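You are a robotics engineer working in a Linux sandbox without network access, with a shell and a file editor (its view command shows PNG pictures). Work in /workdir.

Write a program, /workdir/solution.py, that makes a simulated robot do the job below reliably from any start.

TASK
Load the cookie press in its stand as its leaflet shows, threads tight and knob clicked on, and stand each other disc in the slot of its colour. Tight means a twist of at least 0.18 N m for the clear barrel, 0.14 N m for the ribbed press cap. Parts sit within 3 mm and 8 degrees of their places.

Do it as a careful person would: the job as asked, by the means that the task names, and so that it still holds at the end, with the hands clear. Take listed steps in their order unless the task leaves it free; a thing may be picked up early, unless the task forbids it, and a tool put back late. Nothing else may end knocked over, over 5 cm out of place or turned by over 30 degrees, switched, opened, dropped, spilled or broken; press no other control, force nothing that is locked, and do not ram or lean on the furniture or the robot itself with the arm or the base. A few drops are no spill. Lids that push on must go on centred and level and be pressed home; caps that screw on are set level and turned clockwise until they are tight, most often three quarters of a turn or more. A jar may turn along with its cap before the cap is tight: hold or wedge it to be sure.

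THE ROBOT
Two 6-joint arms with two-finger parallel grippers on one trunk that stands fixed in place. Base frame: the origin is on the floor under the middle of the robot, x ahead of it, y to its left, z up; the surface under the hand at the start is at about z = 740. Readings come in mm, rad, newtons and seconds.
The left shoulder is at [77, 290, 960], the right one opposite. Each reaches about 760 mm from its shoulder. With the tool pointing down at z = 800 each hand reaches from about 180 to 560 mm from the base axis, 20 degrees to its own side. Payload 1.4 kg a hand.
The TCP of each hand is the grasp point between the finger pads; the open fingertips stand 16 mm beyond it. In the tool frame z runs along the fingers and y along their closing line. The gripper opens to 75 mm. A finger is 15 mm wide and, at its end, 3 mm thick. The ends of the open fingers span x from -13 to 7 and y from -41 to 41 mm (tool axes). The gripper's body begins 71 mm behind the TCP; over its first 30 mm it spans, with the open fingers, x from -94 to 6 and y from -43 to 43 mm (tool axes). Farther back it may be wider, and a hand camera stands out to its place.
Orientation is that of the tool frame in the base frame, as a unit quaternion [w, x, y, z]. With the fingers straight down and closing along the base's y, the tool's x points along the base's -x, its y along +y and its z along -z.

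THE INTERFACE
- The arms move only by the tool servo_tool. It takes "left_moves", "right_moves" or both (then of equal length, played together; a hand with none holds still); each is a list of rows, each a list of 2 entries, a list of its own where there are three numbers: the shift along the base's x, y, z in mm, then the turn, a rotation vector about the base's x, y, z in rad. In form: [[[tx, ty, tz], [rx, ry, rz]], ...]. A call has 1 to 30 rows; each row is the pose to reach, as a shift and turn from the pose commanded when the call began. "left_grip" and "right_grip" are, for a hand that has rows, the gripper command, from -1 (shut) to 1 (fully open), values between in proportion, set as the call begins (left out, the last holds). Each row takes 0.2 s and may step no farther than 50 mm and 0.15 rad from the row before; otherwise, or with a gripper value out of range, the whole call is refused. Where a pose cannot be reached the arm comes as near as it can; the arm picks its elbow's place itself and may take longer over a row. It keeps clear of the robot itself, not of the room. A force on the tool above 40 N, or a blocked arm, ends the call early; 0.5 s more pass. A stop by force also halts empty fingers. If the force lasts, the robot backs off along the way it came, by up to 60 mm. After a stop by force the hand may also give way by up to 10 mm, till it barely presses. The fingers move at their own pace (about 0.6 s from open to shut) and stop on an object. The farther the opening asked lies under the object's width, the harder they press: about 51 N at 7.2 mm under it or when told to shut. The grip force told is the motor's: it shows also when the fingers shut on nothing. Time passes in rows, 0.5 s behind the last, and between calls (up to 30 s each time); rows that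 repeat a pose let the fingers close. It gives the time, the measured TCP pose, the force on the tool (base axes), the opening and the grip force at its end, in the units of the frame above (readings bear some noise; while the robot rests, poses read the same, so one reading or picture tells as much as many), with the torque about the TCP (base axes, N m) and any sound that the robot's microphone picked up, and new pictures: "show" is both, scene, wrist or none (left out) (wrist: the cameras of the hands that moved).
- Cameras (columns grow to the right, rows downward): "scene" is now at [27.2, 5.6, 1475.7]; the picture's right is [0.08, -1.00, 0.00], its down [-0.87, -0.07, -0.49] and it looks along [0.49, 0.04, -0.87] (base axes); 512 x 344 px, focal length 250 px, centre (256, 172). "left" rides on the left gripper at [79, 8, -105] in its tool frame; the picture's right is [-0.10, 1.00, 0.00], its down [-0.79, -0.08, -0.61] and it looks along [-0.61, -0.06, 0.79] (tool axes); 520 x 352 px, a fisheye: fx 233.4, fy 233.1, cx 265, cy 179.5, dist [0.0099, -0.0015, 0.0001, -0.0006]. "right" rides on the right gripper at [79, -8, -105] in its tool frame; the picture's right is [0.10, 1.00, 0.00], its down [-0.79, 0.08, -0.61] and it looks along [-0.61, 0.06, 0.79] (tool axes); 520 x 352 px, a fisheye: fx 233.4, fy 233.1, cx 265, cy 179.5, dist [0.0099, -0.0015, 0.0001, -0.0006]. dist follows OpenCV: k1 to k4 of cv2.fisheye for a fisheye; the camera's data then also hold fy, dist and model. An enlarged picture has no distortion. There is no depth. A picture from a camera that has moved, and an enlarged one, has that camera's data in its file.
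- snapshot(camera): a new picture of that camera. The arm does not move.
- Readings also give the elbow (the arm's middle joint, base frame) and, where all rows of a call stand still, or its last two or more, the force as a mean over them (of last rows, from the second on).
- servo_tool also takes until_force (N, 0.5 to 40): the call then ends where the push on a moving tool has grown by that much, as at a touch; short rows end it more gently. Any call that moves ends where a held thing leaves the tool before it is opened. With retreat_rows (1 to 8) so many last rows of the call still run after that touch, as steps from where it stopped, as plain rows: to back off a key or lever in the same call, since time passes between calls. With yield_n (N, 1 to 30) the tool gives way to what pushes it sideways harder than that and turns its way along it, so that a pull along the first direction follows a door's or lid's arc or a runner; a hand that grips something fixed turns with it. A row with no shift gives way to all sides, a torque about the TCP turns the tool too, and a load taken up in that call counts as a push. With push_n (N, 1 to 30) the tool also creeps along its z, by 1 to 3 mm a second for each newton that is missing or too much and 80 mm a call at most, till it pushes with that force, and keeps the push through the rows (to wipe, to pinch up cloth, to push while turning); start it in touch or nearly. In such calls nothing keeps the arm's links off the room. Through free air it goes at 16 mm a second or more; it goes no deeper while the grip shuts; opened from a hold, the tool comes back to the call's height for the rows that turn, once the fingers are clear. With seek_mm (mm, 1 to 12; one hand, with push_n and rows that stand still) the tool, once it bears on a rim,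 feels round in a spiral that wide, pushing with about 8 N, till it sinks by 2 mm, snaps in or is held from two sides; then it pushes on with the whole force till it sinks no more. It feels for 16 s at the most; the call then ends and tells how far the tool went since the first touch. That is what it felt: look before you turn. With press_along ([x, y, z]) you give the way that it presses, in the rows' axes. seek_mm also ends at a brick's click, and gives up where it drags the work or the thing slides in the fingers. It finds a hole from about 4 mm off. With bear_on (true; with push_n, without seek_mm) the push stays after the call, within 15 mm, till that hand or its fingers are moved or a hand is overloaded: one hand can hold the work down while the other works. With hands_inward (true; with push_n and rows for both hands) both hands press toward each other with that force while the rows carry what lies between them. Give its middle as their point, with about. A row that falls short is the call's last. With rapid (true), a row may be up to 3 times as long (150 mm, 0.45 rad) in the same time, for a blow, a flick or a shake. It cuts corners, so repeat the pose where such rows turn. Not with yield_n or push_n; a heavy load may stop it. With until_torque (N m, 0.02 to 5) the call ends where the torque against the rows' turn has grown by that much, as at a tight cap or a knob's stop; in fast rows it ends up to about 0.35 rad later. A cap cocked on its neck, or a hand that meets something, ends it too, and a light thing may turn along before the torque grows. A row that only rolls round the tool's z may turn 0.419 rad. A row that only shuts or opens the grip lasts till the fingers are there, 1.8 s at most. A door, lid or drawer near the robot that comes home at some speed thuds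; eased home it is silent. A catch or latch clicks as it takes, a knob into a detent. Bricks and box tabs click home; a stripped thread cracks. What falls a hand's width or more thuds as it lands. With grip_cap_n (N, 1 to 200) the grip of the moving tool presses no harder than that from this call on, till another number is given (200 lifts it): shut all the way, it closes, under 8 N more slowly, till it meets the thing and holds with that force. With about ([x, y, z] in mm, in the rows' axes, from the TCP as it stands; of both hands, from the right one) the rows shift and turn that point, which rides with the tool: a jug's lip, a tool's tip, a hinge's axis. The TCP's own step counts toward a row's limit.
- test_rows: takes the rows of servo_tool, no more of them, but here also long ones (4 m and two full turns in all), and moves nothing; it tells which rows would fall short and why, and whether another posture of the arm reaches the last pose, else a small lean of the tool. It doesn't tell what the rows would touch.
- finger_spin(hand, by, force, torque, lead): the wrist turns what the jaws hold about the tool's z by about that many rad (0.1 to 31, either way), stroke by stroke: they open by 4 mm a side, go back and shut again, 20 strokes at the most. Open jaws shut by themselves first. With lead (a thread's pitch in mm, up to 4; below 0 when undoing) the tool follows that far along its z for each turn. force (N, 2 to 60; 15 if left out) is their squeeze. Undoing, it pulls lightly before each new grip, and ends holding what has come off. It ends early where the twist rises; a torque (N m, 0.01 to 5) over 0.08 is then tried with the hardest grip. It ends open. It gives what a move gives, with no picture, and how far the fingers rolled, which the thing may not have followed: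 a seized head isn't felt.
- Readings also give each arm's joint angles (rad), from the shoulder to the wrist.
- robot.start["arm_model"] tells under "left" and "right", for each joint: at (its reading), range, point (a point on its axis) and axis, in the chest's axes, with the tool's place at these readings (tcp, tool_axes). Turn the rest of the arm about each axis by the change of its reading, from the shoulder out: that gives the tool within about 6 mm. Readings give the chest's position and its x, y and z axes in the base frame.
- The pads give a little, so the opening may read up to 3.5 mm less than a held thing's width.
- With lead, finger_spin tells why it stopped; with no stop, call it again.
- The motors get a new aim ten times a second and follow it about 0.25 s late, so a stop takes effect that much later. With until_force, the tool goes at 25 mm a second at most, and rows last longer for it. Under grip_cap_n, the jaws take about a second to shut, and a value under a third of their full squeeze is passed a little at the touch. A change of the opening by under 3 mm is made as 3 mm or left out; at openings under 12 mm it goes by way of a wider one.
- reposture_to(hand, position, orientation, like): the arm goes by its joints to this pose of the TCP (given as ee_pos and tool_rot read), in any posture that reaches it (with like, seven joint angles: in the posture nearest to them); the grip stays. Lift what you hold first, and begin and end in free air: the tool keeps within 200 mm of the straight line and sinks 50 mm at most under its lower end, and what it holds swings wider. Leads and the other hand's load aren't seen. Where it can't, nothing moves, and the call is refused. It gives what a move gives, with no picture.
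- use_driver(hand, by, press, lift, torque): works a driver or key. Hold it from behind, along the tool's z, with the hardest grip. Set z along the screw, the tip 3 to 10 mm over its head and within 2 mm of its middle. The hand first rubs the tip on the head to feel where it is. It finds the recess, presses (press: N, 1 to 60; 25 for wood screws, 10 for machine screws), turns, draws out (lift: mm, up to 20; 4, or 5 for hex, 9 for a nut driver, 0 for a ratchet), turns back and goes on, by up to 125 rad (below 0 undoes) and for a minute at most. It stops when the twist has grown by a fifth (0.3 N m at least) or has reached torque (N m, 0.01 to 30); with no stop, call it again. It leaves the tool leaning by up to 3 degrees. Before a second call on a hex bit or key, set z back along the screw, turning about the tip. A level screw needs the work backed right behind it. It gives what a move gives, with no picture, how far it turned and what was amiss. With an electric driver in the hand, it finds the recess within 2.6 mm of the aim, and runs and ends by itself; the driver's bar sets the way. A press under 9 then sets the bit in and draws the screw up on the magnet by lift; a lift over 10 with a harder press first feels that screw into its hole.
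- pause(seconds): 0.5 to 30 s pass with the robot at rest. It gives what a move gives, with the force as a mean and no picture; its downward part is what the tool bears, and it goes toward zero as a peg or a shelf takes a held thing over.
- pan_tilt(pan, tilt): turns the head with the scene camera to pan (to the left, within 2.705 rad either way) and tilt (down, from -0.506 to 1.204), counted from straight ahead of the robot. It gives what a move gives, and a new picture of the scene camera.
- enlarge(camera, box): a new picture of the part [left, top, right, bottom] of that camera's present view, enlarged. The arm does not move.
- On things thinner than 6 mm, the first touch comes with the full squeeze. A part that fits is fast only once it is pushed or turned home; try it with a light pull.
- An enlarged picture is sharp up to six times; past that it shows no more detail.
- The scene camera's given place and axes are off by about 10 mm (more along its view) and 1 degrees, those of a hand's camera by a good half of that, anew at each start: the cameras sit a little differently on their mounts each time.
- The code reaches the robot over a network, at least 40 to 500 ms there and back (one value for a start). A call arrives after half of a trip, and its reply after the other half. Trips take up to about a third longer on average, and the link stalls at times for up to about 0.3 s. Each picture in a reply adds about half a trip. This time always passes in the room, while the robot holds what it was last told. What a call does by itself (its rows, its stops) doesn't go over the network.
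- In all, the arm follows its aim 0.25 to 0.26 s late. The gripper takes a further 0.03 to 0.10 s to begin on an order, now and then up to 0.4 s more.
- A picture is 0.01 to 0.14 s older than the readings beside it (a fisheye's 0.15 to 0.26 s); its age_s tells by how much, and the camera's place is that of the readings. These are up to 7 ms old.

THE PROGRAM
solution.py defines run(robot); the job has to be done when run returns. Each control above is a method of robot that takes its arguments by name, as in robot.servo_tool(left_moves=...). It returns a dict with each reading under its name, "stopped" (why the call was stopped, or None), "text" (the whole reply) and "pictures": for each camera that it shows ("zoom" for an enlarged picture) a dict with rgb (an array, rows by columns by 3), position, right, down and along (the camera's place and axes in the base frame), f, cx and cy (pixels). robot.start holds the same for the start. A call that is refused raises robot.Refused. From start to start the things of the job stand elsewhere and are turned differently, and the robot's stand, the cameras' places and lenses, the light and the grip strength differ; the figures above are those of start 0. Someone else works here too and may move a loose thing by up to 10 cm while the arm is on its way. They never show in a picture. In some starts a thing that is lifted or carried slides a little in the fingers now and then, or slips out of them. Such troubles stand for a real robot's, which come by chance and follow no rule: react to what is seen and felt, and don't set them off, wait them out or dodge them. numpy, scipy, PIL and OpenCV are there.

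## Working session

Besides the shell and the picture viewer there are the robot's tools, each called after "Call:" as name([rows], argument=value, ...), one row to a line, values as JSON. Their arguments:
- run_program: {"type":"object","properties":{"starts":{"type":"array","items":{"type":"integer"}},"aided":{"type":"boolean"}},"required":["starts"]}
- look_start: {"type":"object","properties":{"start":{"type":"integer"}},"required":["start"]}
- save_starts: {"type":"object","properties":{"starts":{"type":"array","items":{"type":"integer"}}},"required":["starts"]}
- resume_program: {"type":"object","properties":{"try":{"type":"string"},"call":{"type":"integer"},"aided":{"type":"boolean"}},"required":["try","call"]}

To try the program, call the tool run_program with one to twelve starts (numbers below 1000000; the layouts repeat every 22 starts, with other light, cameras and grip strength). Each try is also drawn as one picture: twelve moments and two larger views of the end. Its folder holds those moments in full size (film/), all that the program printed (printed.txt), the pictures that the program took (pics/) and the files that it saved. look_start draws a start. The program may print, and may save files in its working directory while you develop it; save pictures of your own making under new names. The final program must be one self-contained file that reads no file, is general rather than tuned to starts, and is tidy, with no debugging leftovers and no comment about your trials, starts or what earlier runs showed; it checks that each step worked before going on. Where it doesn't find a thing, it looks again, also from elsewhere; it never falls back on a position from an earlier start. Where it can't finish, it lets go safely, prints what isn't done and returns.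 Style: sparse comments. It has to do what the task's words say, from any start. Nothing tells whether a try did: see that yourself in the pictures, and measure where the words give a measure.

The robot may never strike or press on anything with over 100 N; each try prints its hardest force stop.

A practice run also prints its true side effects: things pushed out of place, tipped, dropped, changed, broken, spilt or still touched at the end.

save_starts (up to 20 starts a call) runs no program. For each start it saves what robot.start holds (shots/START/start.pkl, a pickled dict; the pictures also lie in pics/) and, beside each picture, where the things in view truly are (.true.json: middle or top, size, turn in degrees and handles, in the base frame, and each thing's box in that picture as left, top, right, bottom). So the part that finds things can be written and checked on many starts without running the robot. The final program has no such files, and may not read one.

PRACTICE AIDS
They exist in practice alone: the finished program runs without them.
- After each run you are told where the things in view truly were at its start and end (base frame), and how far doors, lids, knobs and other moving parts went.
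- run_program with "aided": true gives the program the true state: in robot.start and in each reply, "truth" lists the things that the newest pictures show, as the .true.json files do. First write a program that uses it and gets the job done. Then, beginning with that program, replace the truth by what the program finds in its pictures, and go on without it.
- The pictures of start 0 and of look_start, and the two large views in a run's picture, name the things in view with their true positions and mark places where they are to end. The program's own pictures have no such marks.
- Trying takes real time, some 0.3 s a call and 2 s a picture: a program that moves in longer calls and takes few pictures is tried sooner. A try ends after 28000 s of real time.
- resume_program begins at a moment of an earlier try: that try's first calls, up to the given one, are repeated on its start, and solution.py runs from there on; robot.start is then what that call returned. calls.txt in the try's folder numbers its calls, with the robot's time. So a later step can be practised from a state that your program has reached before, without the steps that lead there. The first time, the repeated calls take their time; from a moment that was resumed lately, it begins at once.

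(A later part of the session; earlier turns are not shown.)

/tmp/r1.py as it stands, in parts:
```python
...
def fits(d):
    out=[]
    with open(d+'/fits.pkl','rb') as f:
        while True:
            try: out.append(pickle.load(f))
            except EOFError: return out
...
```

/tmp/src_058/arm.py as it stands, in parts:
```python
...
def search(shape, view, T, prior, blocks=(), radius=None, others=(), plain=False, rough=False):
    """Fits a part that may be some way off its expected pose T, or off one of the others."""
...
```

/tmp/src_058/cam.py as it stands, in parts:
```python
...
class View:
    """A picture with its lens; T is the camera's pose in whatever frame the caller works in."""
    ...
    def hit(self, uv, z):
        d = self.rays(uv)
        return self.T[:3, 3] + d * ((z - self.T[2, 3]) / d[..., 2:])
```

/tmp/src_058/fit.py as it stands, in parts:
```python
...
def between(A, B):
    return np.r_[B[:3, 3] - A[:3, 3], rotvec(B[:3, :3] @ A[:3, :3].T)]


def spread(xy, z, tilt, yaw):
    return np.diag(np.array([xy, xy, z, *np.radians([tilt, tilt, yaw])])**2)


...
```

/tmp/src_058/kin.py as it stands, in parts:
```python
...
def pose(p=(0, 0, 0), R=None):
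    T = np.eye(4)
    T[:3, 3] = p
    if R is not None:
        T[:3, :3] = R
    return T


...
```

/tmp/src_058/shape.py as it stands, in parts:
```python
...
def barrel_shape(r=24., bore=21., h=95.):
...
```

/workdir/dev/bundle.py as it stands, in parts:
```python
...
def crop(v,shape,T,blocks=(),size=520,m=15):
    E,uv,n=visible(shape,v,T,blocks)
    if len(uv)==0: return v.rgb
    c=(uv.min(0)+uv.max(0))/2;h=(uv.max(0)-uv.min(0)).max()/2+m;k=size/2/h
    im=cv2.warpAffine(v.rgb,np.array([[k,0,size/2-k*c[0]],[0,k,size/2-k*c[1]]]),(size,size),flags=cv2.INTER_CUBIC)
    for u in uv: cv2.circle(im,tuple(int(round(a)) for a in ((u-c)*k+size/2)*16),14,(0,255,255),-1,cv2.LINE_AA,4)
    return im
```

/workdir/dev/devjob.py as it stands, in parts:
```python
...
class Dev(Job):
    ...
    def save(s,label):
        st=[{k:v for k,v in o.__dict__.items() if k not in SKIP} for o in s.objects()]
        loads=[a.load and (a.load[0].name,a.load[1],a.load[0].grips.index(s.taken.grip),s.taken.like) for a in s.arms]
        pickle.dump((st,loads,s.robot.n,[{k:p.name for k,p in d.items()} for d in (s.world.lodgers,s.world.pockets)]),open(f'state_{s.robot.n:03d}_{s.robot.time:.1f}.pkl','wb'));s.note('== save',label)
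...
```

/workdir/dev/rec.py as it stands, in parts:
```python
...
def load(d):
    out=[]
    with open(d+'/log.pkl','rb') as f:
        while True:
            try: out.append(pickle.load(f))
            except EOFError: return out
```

```bash
cd /workdir; grep -n "barrel" src/shape.py src/world.py src/plan.py; sed -n '/^def barrel_shape/,/^def piston/p' src/shape.py; sed -n '/^class Part/,/^class World/p' src/world.py
```

```text
src/shape.py:125:def barrel_shape(r=24., bore=21., h=95.):
src/shape.py:134:def barrel_outline(r=24., h=95.):
src/shape.py:135:    """What shows of the clear barrel where it lies on the table."""
src/world.py:88:        """Whether this is the barrel lying on its side, with its top not yet told from its foot."""
src/world.py:89:        return self.name == 'clear barrel' and self.T is not None and abs(self.T[2, 2]) < 0.5 and not self.ends_known
src/world.py:114:    barrel = Part('clear barrel', barrel_shape(), [(24, 0, 95)], {0: 47.5, 90: 24}, 40)
src/world.py:115:    barrel.grips = from_above(48, 74, 95) + from_side(48, 66, (-62, -54, -46, 46, 54, 62), (-1, 0, 8), 0)
src/world.py:116:    barrel.grips += from_side(48, 50, ACROSS)
src/world.py:125:    for part, grips in ((ring, ring.grips), (barrel, barrel.grips), (cap, cap.grips), (knob, any_side(38, 3.5, 14, 9.5))):
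src/world.py:131:    return {p.name: p for p in (ring, tree, barrel, dough, piston, cap, knob, *spares)}
src/plan.py:4:STACK = {'nozzle ring': (0.0, 8.0), 'tree disc': (6.5, 14.5), 'clear barrel': (9.5, 11.5), 'dough log': (9.5, 95.0),
src/plan.py:8:TWIST = {'clear barrel': 0.18, 'press cap': 0.14}
src/plan.py:136:    elif any_way and (part.astray or part.name == 'clear barrel'):
src/plan.py:138:        rests += [part.flip] if 180 in part.rests or part.name == 'clear barrel' else []
src/plan.py:148:    """The next carry of a part. Aside, it is to a stop in any case; a doubtful barrel is laid where it can be seen."""
def barrel_shape(r=24., bore=21., h=95.):
    s = Shape()
    s.rim(r, h, BLUE, inner=ANY, weight=0.4)
    s.rim(r, 0, BLUE, (1, 0), (0, -1), ANY, 0.4)
    s.fixed += [circle(bore, z, ANY, 32, weight=0.4) for z in (0, h)]
    s.walls += [(r, 10, h - 10, BLUE, 18), (bore, 10, h - 10, BLUE, 10)]
    return s


def barrel_outline(r=24., h=95.):
    """What shows of the clear barrel where it lies on the table."""
    s = Shape()
    s.rim(r, h, BLUE, weight=0)
    s.rim(r, 0, BLUE, (1, 0), (0, -1), weight=0)
    s.walls.append((r - 1.7, 8, h - 8, BLUE, 18))
    return s


def finger_shape(width, xf=5., xb=-6., zt=15.6, x1=-21.3, z1=1., x2=-49., z2=-34., toe=2.34, t0=2.82, x3=5.1, z3=-11.1, t3=6.54,
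                 x4=5.3, t4=15.06, gap=-0.12):
    s = Shape()
    for k in (-1, 1):
        def at(x, t, z):
            return [x, k * (width / 2 + gap + t + toe * (zt - z) / 60), z]
        s.fixed += [line(at(xb, 0, zt), at(x1, 0, z1), [-1, 0, 1], DARK, 10),
                    line(at(x1, 0, z1), at(x2, 0, z2), [-1, 0, 1], DARK, 10),
                    line(at(xf, 0, zt), at(xb, 0, zt), [0, 0, 1], DARK, 6),
                    line(at(xf, 0, zt), at(xf, t0, zt), [0, 0, 1], DARK, 3),
                    line(at(xf, t0, zt), at(x3, t3, z3), [0, k, 0], DARK, 10),
                    line(at(x3, t3, z3), at(x4, t4, -34), [0, k, 0], DARK, 10)]
    return s


def rectangle(a, b, at=(0, 0)):
    return np.array([[-a, -b, 0], [a, -b, 0], [a, b, 0], [-a, b, 0]], float) + [*at, 0]


DECK, SOCKET = 22.0, np.array([-85.05, 0.0, 22.0])
SLOTS = 5.05 + 35.04 * np.arange(4)


def stand_shape():
    s = Shape()
    s.fixed = [outline(hexagon(68.3, 30, SOCKET[:2]), BRIGHT, 10), outline(hexagon(56.85, 30, SOCKET[:2]), DARK, 10)]
    for x, colour in zip(SLOTS, (WARM, RED, COOL, WARM)):
        s.fixed.append(circle(10.1, DECK, colour, 16, (x, -36)))
        s.fixed += [line([x + 2.6 * k, -22.7, DECK], [x + 2.6 * k, 22.7, DECK], [k, 0, 0], DARK, 6, 0.4)
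                    for k in (-1, 1)]
    box_sides(s, rectangle(140, 48), 0, DECK, COOL, 14, weight=0.4, foot=0)
    inner, outer = (hexagon(flats, 0, SOCKET[:2]) for flats in (57.8, 67.4))
    s.solids = [prism([outer[i - 1], outer[i], inner[i], inner[i - 1]], DECK - 1, 29.7) for i in range(6)]
    s.solids.append(prism(rectangle(139, 47), 0, DECK - 0.4))
    return s


def finger_blocks(width):
    """What the hand hides, a little enlarged, in the tool frame."""
    tip = [(7, -1, 17.5), (-8, -1, 17.5), (7, 4.5, 17.5), (-8, 4.5, 17.5)]
    knee = [(7, -0.5, -11), (-33, -0.5, -11), (7, 9, -11), (-33, 9, -11)]
    root = [(8, 0, -72), (-84, 0, -72), (8, 36, -72), (-84, 36, -72)]
    blocks = [solid([(x, k * (width / 2 + t), z) for x, t, z in part])
              for k in (-1, 1) for part in (tip + knee, knee + root)]
    return blocks + [prism(rectangle(55, 85, (-45, 0)), -150, -61)]
class Part:
    """rests gives the height of the part's middle for each lean, in degrees, at which it can rest."""

    def __init__(self, name, shape, cover, rests, force, turns=24, either_way=False):
        self.name, self.shape, self.rests, self.force, self.either_way = name, shape, rests, force, either_way
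        self.radius, _, self.height = np.max(cover, axis=0)
        self.points = np.vstack([shell(*c) for c in cover])
        self.body = np.vstack([spokes(12) * r * 1.02 + z * UP for r, *ends in cover for z in ends])
        self.planes = solid(self.body)
        self.cover = [drum(r + 1, a, b) for r, a, b in cover]
        self.flip = pose(self.height * UP, rx(np.pi))
        self.likes = [pose(R=rz(2 * np.pi * k / turns)) for k in range(turns)]
        if either_way:
            self.likes += [S @ self.flip for S in self.likes]
        self.T = self.seat = self.slot = None
        self.grips, self.rivals, self.doubt, self.hunts = [], [], 0.12, 0
        self.home = self.sent = self.astray = self.cocked = self.examined = self.ends_known = self.disowned = False

    def centre(self, T=None):
        return apply(self.T if T is None else T, self.height / 2 * UP)

    def doubtful(self):
        """Whether this is the barrel lying on its side, with its top not yet told from its foot."""
        return self.name == 'clear barrel' and self.T is not None and abs(self.T[2, 2]) < 0.5 and not self.ends_known

    def found_at(self, T):
        same = self.T is not None and T is not None and np.linalg.norm(self.centre() - self.centre(T)) < 15
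        self.ends_known &= same and abs(T[:3, 2] @ self.T[:3, 2]) > 0.9
        self.T = T @ self.flip if self.ends_known and T[:3, 2] @ self.T[:3, 2] < 0 else T
        self.examined = False

    def resting(self, lean, yaw=0):
        T = pose(R=rz(np.radians(yaw)) @ ry(np.radians(lean))) @ pose(-self.height / 2 * UP)
        return pose(self.rests.get(lean, -apply(T, self.body)[:, 2].min()) * UP) @ T


SPARES = {'star disc': WARM, 'heart disc': BLUE, 'fish disc': COOL, 'shell disc': WARM}


def make_parts():
    def any_side(width, low, high, middle):
        return from_above(width, low, high) + from_above(width, low, high, STEEP, risk=2.5) + from_side(width, middle, ACROSS)

    ring = Part('nozzle ring', ring_shape(), [(32, 0, 21)], {0: 10.5, 90: 28.3, 180: 10.5}, 25, 6)
    ring.grips = from_above(56.5, 10.5, 21, yaw=30) + from_above(65, 10.5, 21, (44, 48, 52, -38, -46), risk=4)
    ring.grips += from_side(65, 10.5, ACROSS)
    tree = Part('tree disc', disc_shape(GREEN), [(24, 0, 3)], {0: 1.5}, 12, either_way=True)
    tree.grips = from_above(48, 0.3, 3)
    barrel = Part('clear barrel', barrel_shape(), [(24, 0, 95)], {0: 47.5, 90: 24}, 40)
    barrel.grips = from_above(48, 74, 95) + from_side(48, 66, (-62, -54, -46, 46, 54, 62), (-1, 0, 8), 0)
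    barrel.grips += from_side(48, 50, ACROSS)
    dough = Part('dough log', dough_shape(), [(19.5, 0, 50)], {0: 25, 90: 19.5}, 4, either_way=True)
    dough.grips = any_side(39, 38, 47, 25)
    piston = Part('piston', piston_shape(), [(20, 0, 7), (6, 7, 67), (4, 67, 78)], {0: 39, 103: 12.7}, 25)
    piston.grips = from_above(12, 53, 67) + from_side(12, 55, (-62, -54, 54, 60, 66)) + from_side(12, 40, ACROSS)
    cap = Part('press cap', cap_shape(), [(29, 0, 17)], {0: 8.5, 90: 29, 180: 8.5}, 40)
    cap.grips = any_side(58, 3, 15, 8)
    knob = Part('palm knob', knob_shape(), [(11.6, 0, 14), (19, 14, 24), (9, 24, 28)], {0: 14, 63: 16.8, 90: 19, 180: 14}, 40)
    knob.grips = any_side(38, 12.5, 23.4, 18.5)
    for part, grips in ((ring, ring.grips), (barrel, barrel.grips), (cap, cap.grips), (knob, any_side(38, 3.5, 14, 9.5))):
        part.grips = part.grips + [g.moved(part.flip) for g in grips if abs(g.tilt) < 70]
    spares = [Part(name, disc_shape(colour), [(24, 0, 3)], {0: 1.5, 90: 24}, 15, 48, True) for name, colour in SPARES.items()]
    for spare in spares:
        spare.grips = [by_faces(13)] + from_side(48, 1.5, (-90, -75, -60, -52, -45, -38, 38, 45, 52, 60, 75), risk=0.7)
        spare.grips += from_above(48, 0.3, 3, (0, 16, 32, 38, 44), risk=1.5)
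    return {p.name: p for p in (ring, tree, barrel, dough, piston, cap, knob, *spares)}


def box(x, y, z):
    return np.array([(a, b, c) for a in x for b in y for c in z], float)


class Hull:
    """Convex pieces, for quick distances to points."""

    def __init__(self, pieces):
        planes = [solid(p) for p in pieces]
        self.planes, self.first = np.vstack(planes), np.cumsum([0] + [len(p) for p in planes[:-1]])
        self.corners = np.vstack(pieces)

    def distance(self, P):
        return np.maximum.reduceat(P @ self.planes[:, :3].T + self.planes[:, 3], self.first, axis=1).min(initial=99)


@lru_cache(None)
def hand_hull(width, side):
    sections = [(15.6, -6, 3), (1, -21.5, 5), (-11, -31, 7), (-34, -49, 15.5), (-71, -90, 30)]
    pieces = [np.vstack([box((back, 5), (k * width / 2, k * (width / 2 + thick)), (z,)) for z, back, thick in pair])
              for k in (-1, 1) for pair in (sections[:2], sections[1:4], sections[3:])]
    y = 8 if side == 'left' else -8
    camera = apply(pose((79, y, -105), ry(-0.66)), box((-16, 16), (-16, 16), (-29, 2)))
    return Hull(pieces + [box((-100, 12), (-52, 52), (-135, -65)), box((-85, -3), (-42, 42), (-205, -135)),
                          camera, box((0, 85), (y / 2 - 13, y / 2 + 13), (-140, -104))])


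POCKETS = 36.0 * np.arange(4) - 54


def standing(x, z):
    """A disc on its rim with its middle at x and height z, facing along x."""
    return pose([x - 1.5, 0, z], ry(np.pi / 2))


def pocket(k):
    return standing(POCKETS[k], 29)


class World:
```

```bash
cd /workdir; . dev/env; sed -n 200,300p src/fit.py; sed -n 1,60p src/shape.py; cat runs/058_start333/pics/176_zoom.json; cat runs/058_start333/pics/188_zoom.json; sed -n '/^class View/,/^class Belief/p' src/cam.py | head -70; grep -h "clear barrel sup" runs/0[45]*/notes.txt | awk '{print $6}' | cut -d/ -f1 | sort -n | awk '{a[NR]=$1} END {for(i=1;i<=NR;i+=int(NR/25)) printf "%s ", a[i]; print NR}'
```

```text
            info = J.T @ (J * k[:, None]) + info0
            x = np.linalg.solve(info, J.T @ (k * r) + info0 @ between(T, guess))
        T = nudge(T, x)
        good = (np.abs(e) < 1.5) & (w > 0.2)
        fix = Fix(T, np.linalg.inv(info), good.mean(), int(good.sum()))
    return fix


def slide(shape, view, T, radius, blocks=(), keep=3, plain=False):
    """Poses, shifted across the line of sight by up to radius mm, at which the part's edges suit the picture best."""
    E, uv, n = visible(shape, view, T, blocks)
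    if len(E) < 8:
        return []
    pick = np.linspace(0, len(E) - 1, min(len(E), 160)).astype(int)
    E, n = E[pick], n[pick]
    P = apply(T, E[:, :3])
    sight = P.mean(0) - view.T[:3, 3]
    depth = np.linalg.norm(sight)
    a = np.cross(sight, view.T[:3, 1])
    a /= np.linalg.norm(a)
    b = np.cross(sight / depth, a)
    step = max(radius / 14, 1.2 * depth / view.f)
    grid = np.arange(-np.ceil(radius / step), np.ceil(radius / step) + 1) * step
    shifts = grid[:, None, None] * a + grid[None, :, None] * b
    uv = view.px(P + shifts[:, :, None])
    width = step * view.f / depth
    image = smooth(view, 0.6 * width, True)
    g = contrast(sample(image, uv - width * n) - sample(image, uv + width * n), E[:, 9:12] * (not plain))
    score = (np.tanh(g / 30) @ E[:, 12] / E[:, 12].sum()).astype(np.float32)
    tops = np.argwhere(score >= cv2.dilate(score, np.ones((5, 5))))
    tops = sorted(tops, key=lambda i: -score[tuple(i)])[:keep]
    return [(float(score[tuple(i)]), pose(shifts[tuple(i)]) @ T) for i in tops]
from fit import *

BLUE = np.array([-0.3, 0, 1.2])
OLIVE = np.array([-1.4, 2.2, -0.8])


class Shape:
    """Edges and hiding solids of a part, about its upright z axis with the origin in its foot."""

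    def __init__(self):
        self.fixed, self.creases, self.walls, self.solids = [], [], [], []

    def crease(self, E, n1, n2, inner=BRIGHT, weight=0.6):
        """An edge between two faces: an outline where only one is seen, a fold where both are."""
        faces = [np.broadcast_to(np.asarray(n, float), (len(E), 3)) for n in (n1, n2)]
        self.creases.append((E, *faces, inner, weight))

    def rim(self, r, z, colour, side=(1, 0), top=(0, 1), inner=BRIGHT, weight=0.6, n=48):
        u = spokes(n)
        self.crease(circle(r, z, colour, n), u * side[0] + UP * side[1], u * top[0] + UP * top[1], inner, weight)

    def edges(self, eye):
        rows = list(self.fixed) + [flanks(r, z0, z1, eye, c, n) for r, z0, z1, c, n in self.walls]
        for E, n1, n2, inner, weight in self.creases:
            E = E.copy()
            a, b = (((eye - E[:, :3]) * n).sum(1) > 0 for n in (n1, n2))
            E[a != b, 6:9] = (n1 + n2)[a != b]
            E[a & b, 6:9] = (n1 - n2)[a & b]
            E[a & b, 9:12] = inner
            E[:, 12] *= np.where(a & b, weight, a | b)
            rows.append(E)
        return np.vstack(rows)


class Group:
    def __init__(self, members):
        self.members = members
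        self.solids = [s for shape, T in members for s in placed(T, shape.solids)]

    def edges(self, eye):
        return np.vstack([moved(T, shape.edges(apply(inv(T), eye))) for shape, T in self.members])


def box_sides(shape, corners, z0, z1, colour, n, weight=0.6, foot=0.5):
    c = np.asarray(corners, float)[:, :2]
    c = np.c_[c, np.zeros(len(c))]
    normals = np.cross(np.roll(c, -1, 0) - c, UP)
    normals /= np.linalg.norm(normals, axis=1, keepdims=True)
    for i, (a, b) in enumerate(zip(c, np.roll(c, -1, 0))):
        shape.crease(line(a + z1 * UP, b + z1 * UP, normals[i], colour, n), normals[i], UP, BRIGHT, weight)
        if foot:
            shape.crease(line(a + z0 * UP, b + z0 * UP, normals[i], colour, n, foot), normals[i], -UP, BRIGHT, weight)
            shape.crease(line(a + z0 * UP, a + z1 * UP, normals[i], colour, 4), normals[i], normals[i - 1], ANY, 0.3)


def ring_shape(flats=56.5, h=21., bore=24.6, ledge=6.5, hole=19.05):
    s = Shape()
    box_sides(s, hexagon(flats, 0), 0, h, RED, 8, weight=1.0)
    u = spokes(48)
    s.crease(circle(bore, h, ANY), -u, UP, BRIGHT, 1.0)
{"position": [241.9, 241.1, 971.7], "right": [0.5685, 0.8226, 0.0171], "down": [0.5906, -0.4224, 0.6876], "along": [0.5727, -0.3808, -0.7259], "f": 675.9, "cx": 274.8, "cy": 477.6, "age_s": 0.25}{"position": [29.6, -0.1, 1477.8], "right": [-0.0003, -1.0, 0.0], "down": [-0.8567, 0.0002, -0.5158], "along": [0.5158, -0.0001, -0.8567], "f": 541.2, "cx": 422.8, "cy": 153.8, "age_s": 0.103}class View:
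    """A picture with its lens; T is the camera's pose in whatever frame the caller works in."""

    def __init__(self, pic, T=None):
        self.rgb = np.asarray(pic['rgb'])
        self.f, self.fy = pic['f'], pic.get('fy', pic['f'])
        self.c = np.array([pic['cx'], pic['cy']]) - 0.5
        self.k = pic['dist'] if pic.get('model') == 'fisheye' else None
        u, _, vt = np.linalg.svd(np.array([pic['right'], pic['down'], pic['along']]).T)
        self.T = pose(pic['position'], u @ vt) if T is None else T
        self.h, self.w = self.rgb.shape[:2]

    def reduced(self, k):
        small = copy(self)
        small.rgb, small.blurred = cv2.resize(self.rgb, None, fx=k, fy=k, interpolation=cv2.INTER_AREA), {}
        small.f, small.fy, small.c, (small.h, small.w) = k * self.f, k * self.fy, k * (self.c + 0.5) - 0.5, small.rgb.shape[:2]
        return small

    def lens(self, P):
        x, y, z = P[..., 0], P[..., 1], P[..., 2]
        if self.k is None:
            s = 1 / np.maximum(z, 1.0)
        else:
            r = np.hypot(x, y) + 1e-9
            t = np.arctan2(r, z)
            s = t * (1 + np.polyval([*self.k[::-1], 0], t * t)) / r
        return np.stack([self.f * s * x, self.fy * s * y], -1) + self.c

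    def px(self, P):
        return self.lens(apply(inv(self.T), P))

    def rays(self, uv):
        m = (np.asarray(uv, float) - self.c) / [self.f, self.fy]
        if self.k is None:
            d = np.concatenate([m, np.ones_like(m[..., :1])], -1)
        else:
            r = np.linalg.norm(m, axis=-1, keepdims=True) + 1e-9
            t = r
            for _ in range(4):
                t = r / (1 + np.polyval([*self.k[::-1], 0], t * t))
            d = np.concatenate([m / r * np.sin(t), np.cos(t)], -1)
        return d / np.linalg.norm(d, axis=-1, keepdims=True) @ self.T[:3, :3].T

    def hit(self, uv, z):
        d = self.rays(uv)
        return self.T[:3, 3] + d * ((z - self.T[2, 3]) / d[..., 2:])
0.00 sup sup sup sup sup sup sup sup sup sup sup sup sup 0.46 0.53 0.57 0.60 0.64 0.67 0.70 0.75 0.79 0.82 0.85 0.90 768
```

```bash
cd /workdir; . dev/env; sed -n '/^def search/,$p' src/*.py | head -40; cat > /tmp/c.py <<'E'
import sys;sys.path[:0]=['/workdir/src','/workdir/dev']
from job import *
import pickle,glob,os
out=[]
for f in sorted(glob.glob('/workdir/runs/0[345]*/fits.pkl')):
    with open(f,'rb') as h:
        while True:
            try: r=pickle.load(h)
            except Exception: break
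            if r[1]=='clear barrel' and abs(r[4][2,2])>0.7: out.append((f.split('/')[-2],)+r)
pickle.dump(out,open('/tmp/up.pkl','wb'))
for r in out: print(r[0],r[1],'%.2f'%r[7]['support'],between(r[5],r[4])[:3].round(1),end=' | ')
print(len(out))
E
time python3 /tmp/c.py
```

```text
def search(shape, view, T, prior, blocks=(), radius=None, others=(), plain=False, rough=False):
    """Fits a part that may be some way off its expected pose T, or off one of the others."""
    radius = radius or float(np.clip(3 * np.sqrt(np.linalg.eigvalsh(prior[:3, :3])[-1]), 7, 60))
    ray = view.rays([view.w / 2, view.h / 2])
    deep = np.sqrt(ray @ prior[:3, :3] @ ray)
    starts = sorted((s for S in (T, *others) for k in ((0, -1.3, 1.3) if deep > 1.5 else (0,))
                     for s in slide(shape, view, pose(k * deep * ray) @ S, radius, blocks, 2, plain)), key=lambda s: -s[0])
    reaches = [r for r in (6, 4, 2.5) if r < radius / 3] + ([3, 2.5] if rough else [1.8, 1.8, 1.2, 0.8, 0.5, 0.5])
    fixes = [refine(shape, [view], S, prior, blocks, reaches, T, plain)
             for score, S in starts[:4] if score > 0.7 * starts[0][0]]
    return max(fixes, key=lambda f: f.count, default=Fix(T, prior))


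def swivelled(T, about, degrees):
    return [pose(about, rz(np.radians(a))) @ pose(-about) @ T for a in degrees]
from kin import *
import cv2
from copy import copy


class View:
    """A picture with its lens; T is the camera's pose in whatever frame the caller works in."""

    def __init__(self, pic, T=None):
        self.rgb = np.asarray(pic['rgb'])
        self.f, self.fy = pic['f'], pic.get('fy', pic['f'])
        self.c = np.array([pic['cx'], pic['cy']]) - 0.5
        self.k = pic['dist'] if pic.get('model') == 'fisheye' else None
        u, _, vt = np.linalg.svd(np.array([pic['right'], pic['down'], pic['along']]).T)
        self.T = pose(pic['position'], u @ vt) if T is None else T
        self.h, self.w = self.rgb.shape[:2]

    def reduced(self, k):
        small = copy(self)
        small.rgb, small.blurred = cv2.resize(self.rgb, None, fx=k, fy=k, interpolation=cv2.INTER_AREA), {}
        small.f, small.fy, small.c, (small.h, small.w) = k * self.f, k * self.fy, k * (self.c + 0.5) - 0.5, small.rgb.shape[:2]
        return small

    def lens(self, P):
        x, y, z = P[..., 0], P[..., 1], P[..., 2]
034_start35 105 0.54 [-0.7 -0.7 -3.3] | 034_start38 84 0.58 [ 0.1  0.7 -2.8] | 034_start39 150 0.64 [-3.1 11.  -2.8] | 034_start41 143 0.52 [ 3.3  0.8 -1.3] | 034_start43 91 0.59 [-0.6  1.2 -3.2] | 034_start64 115 0.54 [ 0.8  1.8 -2.2] | 034_start76 132 0.63 [ 2.9 -1.9 -1.3] | 034_start78 108 0.57 [-0.8  0.3 -1.9] | 034_start79 104 0.50 [-4.  -1.4 -2.9] | 035_start78 186 0.53 [-1.9  4.4  0.8] | 035_start78 215 0.60 [-0.7 -0.1 -2.3] | 036_start80 92 0.64 [ 0.1  1.6 -3.5] | 036_start81 132 0.66 [ 7.3 -8.  -0.3] | 036_start82 114 0.64 [ 4.9 -2.2 -3.2] | 036_start83 180 0.53 [ 3.4 -1.7 -3.3] | 036_start83 286 0.43 [ 2.5 -0.3 -2.8] | 036_start83 288 0.57 [ 1.6 -0.5 -0.6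] | 036_start83 360 0.47 [-1.5  0.  -2.4] | 036_start83 362 0.58 [ 1.6  0.3 14.3] | 036_start84 99 0.47 [ 0.9  0.1 -2.2] | 036_start85 140 0.54 [ 5.3 -7.9 -1.3] | 036_start86 100 0.60 [ 0.3  2.5 -1.4] | 036_start87 88 0.65 [-0.7  1.6 -2.4] | 036_start88 287 0.73 [3.8 1.3 0.3] | 036_start90 93 0.59 [2.1 4.1 1.6] | 036_start91 149 0.77 [ 1.7  0.3 -2.1] | 036_start92 147 0.53 [-2.9  1.3 -1.7] | 037_start69 168 0.69 [ 0.6 -0.5 -2.8] | 037_start70 149 0.57 [ 0.1  1.6 -1.9] | 037_start73 102 0.61 [ 4.5 -3.9  0.6] | 037_start75 116 0.04 [-1.4 -0.1  0. ] | 037_start75 123 0.60 [ 2.9 -5.  -3.6] | 037_start75 248 0.52 [-1.5 -0.8 -1.4] | 037_start75 251 0.65 [ 0.3 -0.3  3.7] | 037_start75 284 0.61 [ 1.7  1.  -2.2] | 037_start75 286 0.61 [0.2 1.1 0.2] | 037_start83 150 0.59 [ 3.  -0.2 -3.1] | 037_start87 142 0.62 [-1.3 -0.  -2.6] | 037_start87 144 0.63 [ 1.6  1.1 -0.4] | 037_start88 196 0.63 [ 1.  -3.8 -3.8] | 037_start93 89 0.63 [ 3.7 -0.9 -3.5] | 037_start95 213 0.47 [ 1.9 -3.2 -2.1] | 037_start95 216 0.63 [ 1.7 -3.6  1. ] | 037_start96 142 0.63 [ 1.1  2.3 -0.9] | 037_start97 123 0.40 [ 5.1 -4.2 -2.1] | 037_start97 125 0.52 [-0.4  0.4 -1.5] | 038_start100 108 0.55 [-4.   0.5 -0.2] | 038_start101 107 0.60 [-2.6  0.6 -2. ] | 038_start102 98 0.51 [ 1.3  0.8 -2.7] | 038_start103 127 0.61 [ 4.  -7.8 -0.8] | 038_start104 110 0.50 [ 2.2  3.6 -3.1] | 038_start105 144 0.53 [-0.1  1.2 -2.9] | 038_start106 126 0.54 [ 1.6 -0.5 -2.1] | 038_start107 172 0.60 [ 1.9 -0.  -2.8] | 038_start107 174 0.61 [ 1.8 -1.  -0.1] | 038_start107 229 0.53 [ 0.3 -0.8 -2.2] | 038_start107 231 0.67 [ 1.5 -0.6  0. ] | 038_start108 99 0.42 [ 0.3  1.2 -1.7] | 038_start109 89 0.63 [-1.5  1.5 -3.4] | 038_start110 177 0.54 [ 3.1  2.9 -0. ] | 038_start111 138 0.70 [-0.2 -3.2  1. ] | 041_start113 146 0.57 [ 2.5 -2.3 -1.2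] | 041_start114 159 0.57 [-0.  -0.2 -2.1] | 041_start116 107 0.52 [2.3 3.4 0.9] | 041_start117 117 0.56 [ 7.8  2.8 -0.7] | 041_start117 119 0.66 [ 0.4 -0.4  0.6] | 041_start118 120 0.65 [ 1.3  1.5 -0.2] | 041_start119 96 0.54 [-0.5  1.4 -2.9] | 041_start120 116 0.64 [ 2.4 -0.6 -1. ] | 042_start122 109 0.70 [-4.9  0.3  0.2] | 042_start123 106 0.56 [-4.   0.8 -2.2] | 042_start124 89 0.77 [ 0.5  1.  -3.1] | 042_start125 137 0.52 [ 5.5 -3.2 -0.7] | 042_start126 84 0.47 [ 2.4  3.1 -2.1] | 042_start127 132 0.55 [ 0.3  1.1 -3. ] | 042_start128 103 0.53 [ 0.4  0.8 -2.7] | 042_start129 153 0.62 [ 2.9  0.  -1. ] | 042_start130 127 0.41 [-0.8  1.1 -1.6] | 042_start131 90 0.52 [ 2.5  0.5 -3.4] | 042_start132 163 0.55 [2.8 4.1 0.3] | 044_start135 126 0.63 [ 2.   1.1 -1.9] | 044_start136 232 0.58 [ 0.4  3.1 -0.5] | 044_start136 234 0.74 [ 0.3  0.  -0.3] | 044_start138 122 0.54 [ 0.7  2.4 -0.8] | 044_start139 146 0.53 [9.2 1.9 0.7] | 044_start140 208 0.55 [-1.7 -3.  -3.8] | 044_start140 210 0.54 [ 0.2 -0.8 -1.6] | 044_start140 289 0.58 [-1.6 -0.1 -3.4] | 044_start140 293 0.59 [4.1 1.3 5.1] | 044_start140 326 0.59 [-2.3  0.2 -2.4] | 044_start140 328 0.61 [ 0.2 -1.  -0.7] | 044_start141 96 0.49 [ 3.1  3.7 -2.3] | 044_start141 177 0.72 [-1.1 -1.4 12.5] | 044_start141 209 0.50 [ 2.4 -0.3 -2.3] | 044_start142 162 0.49 [ 2.  -1.1 -1.1] | 044_start142 164 0.63 [ 0.2 -0.6 -0.3] | 044_start144 121 0.05 [11.3 -3.1 -0.2] | 044_start144 179 0.23 [ 13.8 -73.6  24.5] | 044_start145 128 0.52 [ 4.2 -8.4  0.9] | 047_start160 92 0.58 [3.2 2.2 0.7] | 047_start160 212 0.49 [ 1.6  4.4 -1.3] | 047_start160 214 0.59 [-0.6  4.4  0.1] | 047_start161 114 0.60 [ 3.2 -3.2 -0.3] | 047_start163 122 0.57 [ 2.5  2.6 -2.3] | 047_start164 88 0.52 [ 2.2 -0.2 -1.2] | 048_start220 190 0.50 [ 1.1 -1.6 -2.8] | 048_start220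 193 0.54 [3.2 3.7 1.7] | 048_start223 150 0.58 [ 1.  -0.8 -1.4] | 048_start224 254 0.49 [-0.   3.8 -1.2] | 048_start224 256 0.65 [ 0.6 -0.2 -0.7] | 048_start225 91 0.68 [ 2.7 -0.8 -3. ] | 048_start226 113 0.50 [ 0.2 -1.6 -2.5] | 048_start226 116 0.54 [1.3 2.2 1.7] | 048_start227 144 0.54 [ 6.  -3.2  0.1] | 048_start228 175 0.59 [ 2.2  3.  -0.2] | 048_start229 113 0.53 [ 1.5  2.3 -2.8] | 048_start230 159 0.53 [ 3.4 -1.5 -0.9] | 048_start230 161 0.62 [-0.1 -0.7 -0.2] | 049_start232 117 0.59 [-0.9 -1.4 -1.9] | 049_start232 120 0.52 [-2.4  0.5  2. ] | 049_start233 128 0.57 [-3.5 -0.9 -2.3] | 049_start234 99 0.71 [ 0.4  2.  -2.7] | 049_start234 122 0.64 [-4.9  0.6 -2.9] | 049_start234 124 0.74 [-0.2  1.1 -0. ] | 049_start235 162 0.66 [-0.4 -0.  -0.2] | 049_start235 164 0.69 [ 0.2 -1.4  0.3] | 049_start236 122 0.51 [ 0.1  3.3 -3.1] | 049_start237 216 0.55 [-0.1  0.3 -2.8] | 049_start237 218 0.53 [ 0.4  0.1 -0.4] | 049_start238 245 0.58 [ 0.2 -0.2 -2.3] | 049_start239 180 0.53 [-0.7 -0.2 -2.6] | 049_start239 182 0.55 [ 1.7 -0.9  0.2] | 049_start240 192 0.54 [ 1.6 -0.1 -1.9] | 049_start240 195 0.54 [-0.4  3.6  0.8] | 049_start241 101 0.59 [-2.1  1.1 -3.1] | 049_start242 266 0.41 [-0.3  1.3 -1.8] | 049_start242 269 0.51 [2.8 2.7 1.4] | 050_start234 91 0.77 [ 0.9  2.3 -2.9] | 050_start234 131 0.54 [ 1.7 -0.8 -1.4] | 050_start234 133 0.67 [-0.6  0.7 -0.8] | 050_start238 153 0.63 [ 5.  -0.6 -0.5] | 050_start244 132 0.52 [-0.3  2.7 -1.7] | 050_start244 135 0.63 [1.4 4.2 2. ] | 050_start245 188 0.55 [ 1.1  0.3 -1.9] | 050_start245 190 0.68 [-0.1 -0.8 -0.9] | 050_start246 153 0.10 [ -3.8 -21.4   0. ] | 050_start246 196 0.60 [-2.4  3.5 -1.7] | 050_start247 80 0.58 [ 0.  -0.5 -2.9] | 050_start247 136 0.56 [ 4.  -1.6 -1.8] | 050_start247 138 0.67 [ 2.7 -1.3 -1.1] | 050_start248 117 0.53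 [ 3.   3.  -1.9] | 050_start249 146 0.59 [8.  2.5 0.3] | 050_start249 148 0.56 [ 0.7 -0.3 -0. ] | 050_start250 278 0.57 [1.8 5.1 0.8] | 050_start250 280 0.59 [0.3 0.1 0.4] | 050_start251 116 0.59 [ 2.5  1.6 -3.2] | 050_start252 139 0.51 [ 2.4 -0.8 -1. ] | 050_start252 141 0.60 [ 0.2 -1.  -0.5] | 057_start160 103 0.47 [0.8 3.7 0.8] | 057_start222 132 0.51 [-1.1  0.7 -3. ] | 057_start222 201 0.40 [-0.8 -0.9 -2.3] | 057_start314 104 0.49 [0.7 3.8 0.5] | 057_start322 142 0.64 [ 0.6  0.1 -2.9] | 163
real	0m9.410s
user	0m0.986s
sys	0m2.555s
```

```bash
cd /workdir; . dev/env; cat > /tmp/d.py <<'E'
import sys;sys.path[:0]=['/workdir/src','/workdir/dev']
from job import *
from bundle import crop
import json,pickle
from PIL import Image
def pic(run,n):
    import glob
    f=glob.glob(f'/workdir/runs/{run}/pics/{n}_*.png')[0]; d=json.load(open(f[:-3]+'json')); d['rgb']=np.array(Image.open(f).convert('RGB')); return View(d)
if __name__=='__main__':
    v=pic('058_start333','176'); print(v.w,v.h)
    sh=barrel_shape()
    k=v.w/320
    foot=v.hit(np.array([162,120])*k,740); print(foot)
    T=pose(foot)
    fix=search(sh,v,T,spread(7,10,4,7)); print(fix.support,fix.count,fix.T[:3,3],fix.T[:3,2])
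    Image.fromarray(crop(v,sh,fix.T,[])).save('/tmp/a.png')
    T=fix.T; rng=np.random.default_rng(0)
    for i in range(12):
        d=rng.normal(size=3)*[5,5,2]
        f=search(sh,v,pose(d)@T,spread(7,1.4,1.6,7)); print(d.round(1),'%.2f'%f.support,f.count,between(T,f.T)[:3].round(1))
E
python3 /tmp/d.py
```

```text
520 520
[ 314.39  191.26  740.  ]
0.675531914893617 127 [ 313.54  191.88  744.67] [ 0.02 -0.03  1.  ]
[ 0.6 -0.7  1.3] 0.66 125 [-0.   0.1  0.2]
[ 0.5 -2.7  0.7] 0.67 126 [-0.   0.   0.1]
[ 6.5  4.7 -1.4] 0.62 116 [ 0.1 -0.  -0.4]
[-6.3 -3.1  0.1] 0.67 126 [-0.  0.  0.]
[-11.6  -1.1  -2.5] 0.60 113 [ 0.1 -0.  -0.5]
[-3.7 -2.7 -0.6] 0.64 121 [ 0.  -0.  -0.2]
[ 2.1  5.2 -0.3] 0.66 125 [ 0.   0.  -0.1]
[ 6.8 -3.3  0.7] 0.67 126 [-0.   0.   0.1]
[ 4.5  0.5 -1.5] 0.62 116 [ 0.1 -0.  -0.4]
[-4.6 -2.3  0.4] 0.67 126 [-0.   0.   0.1]
[-5.  -1.  -0.3] 0.66 124 [ 0.  -0.  -0.1]
[ 2.7  1.1  0.7] 0.66 125 [-0.   0.   0.1]
```

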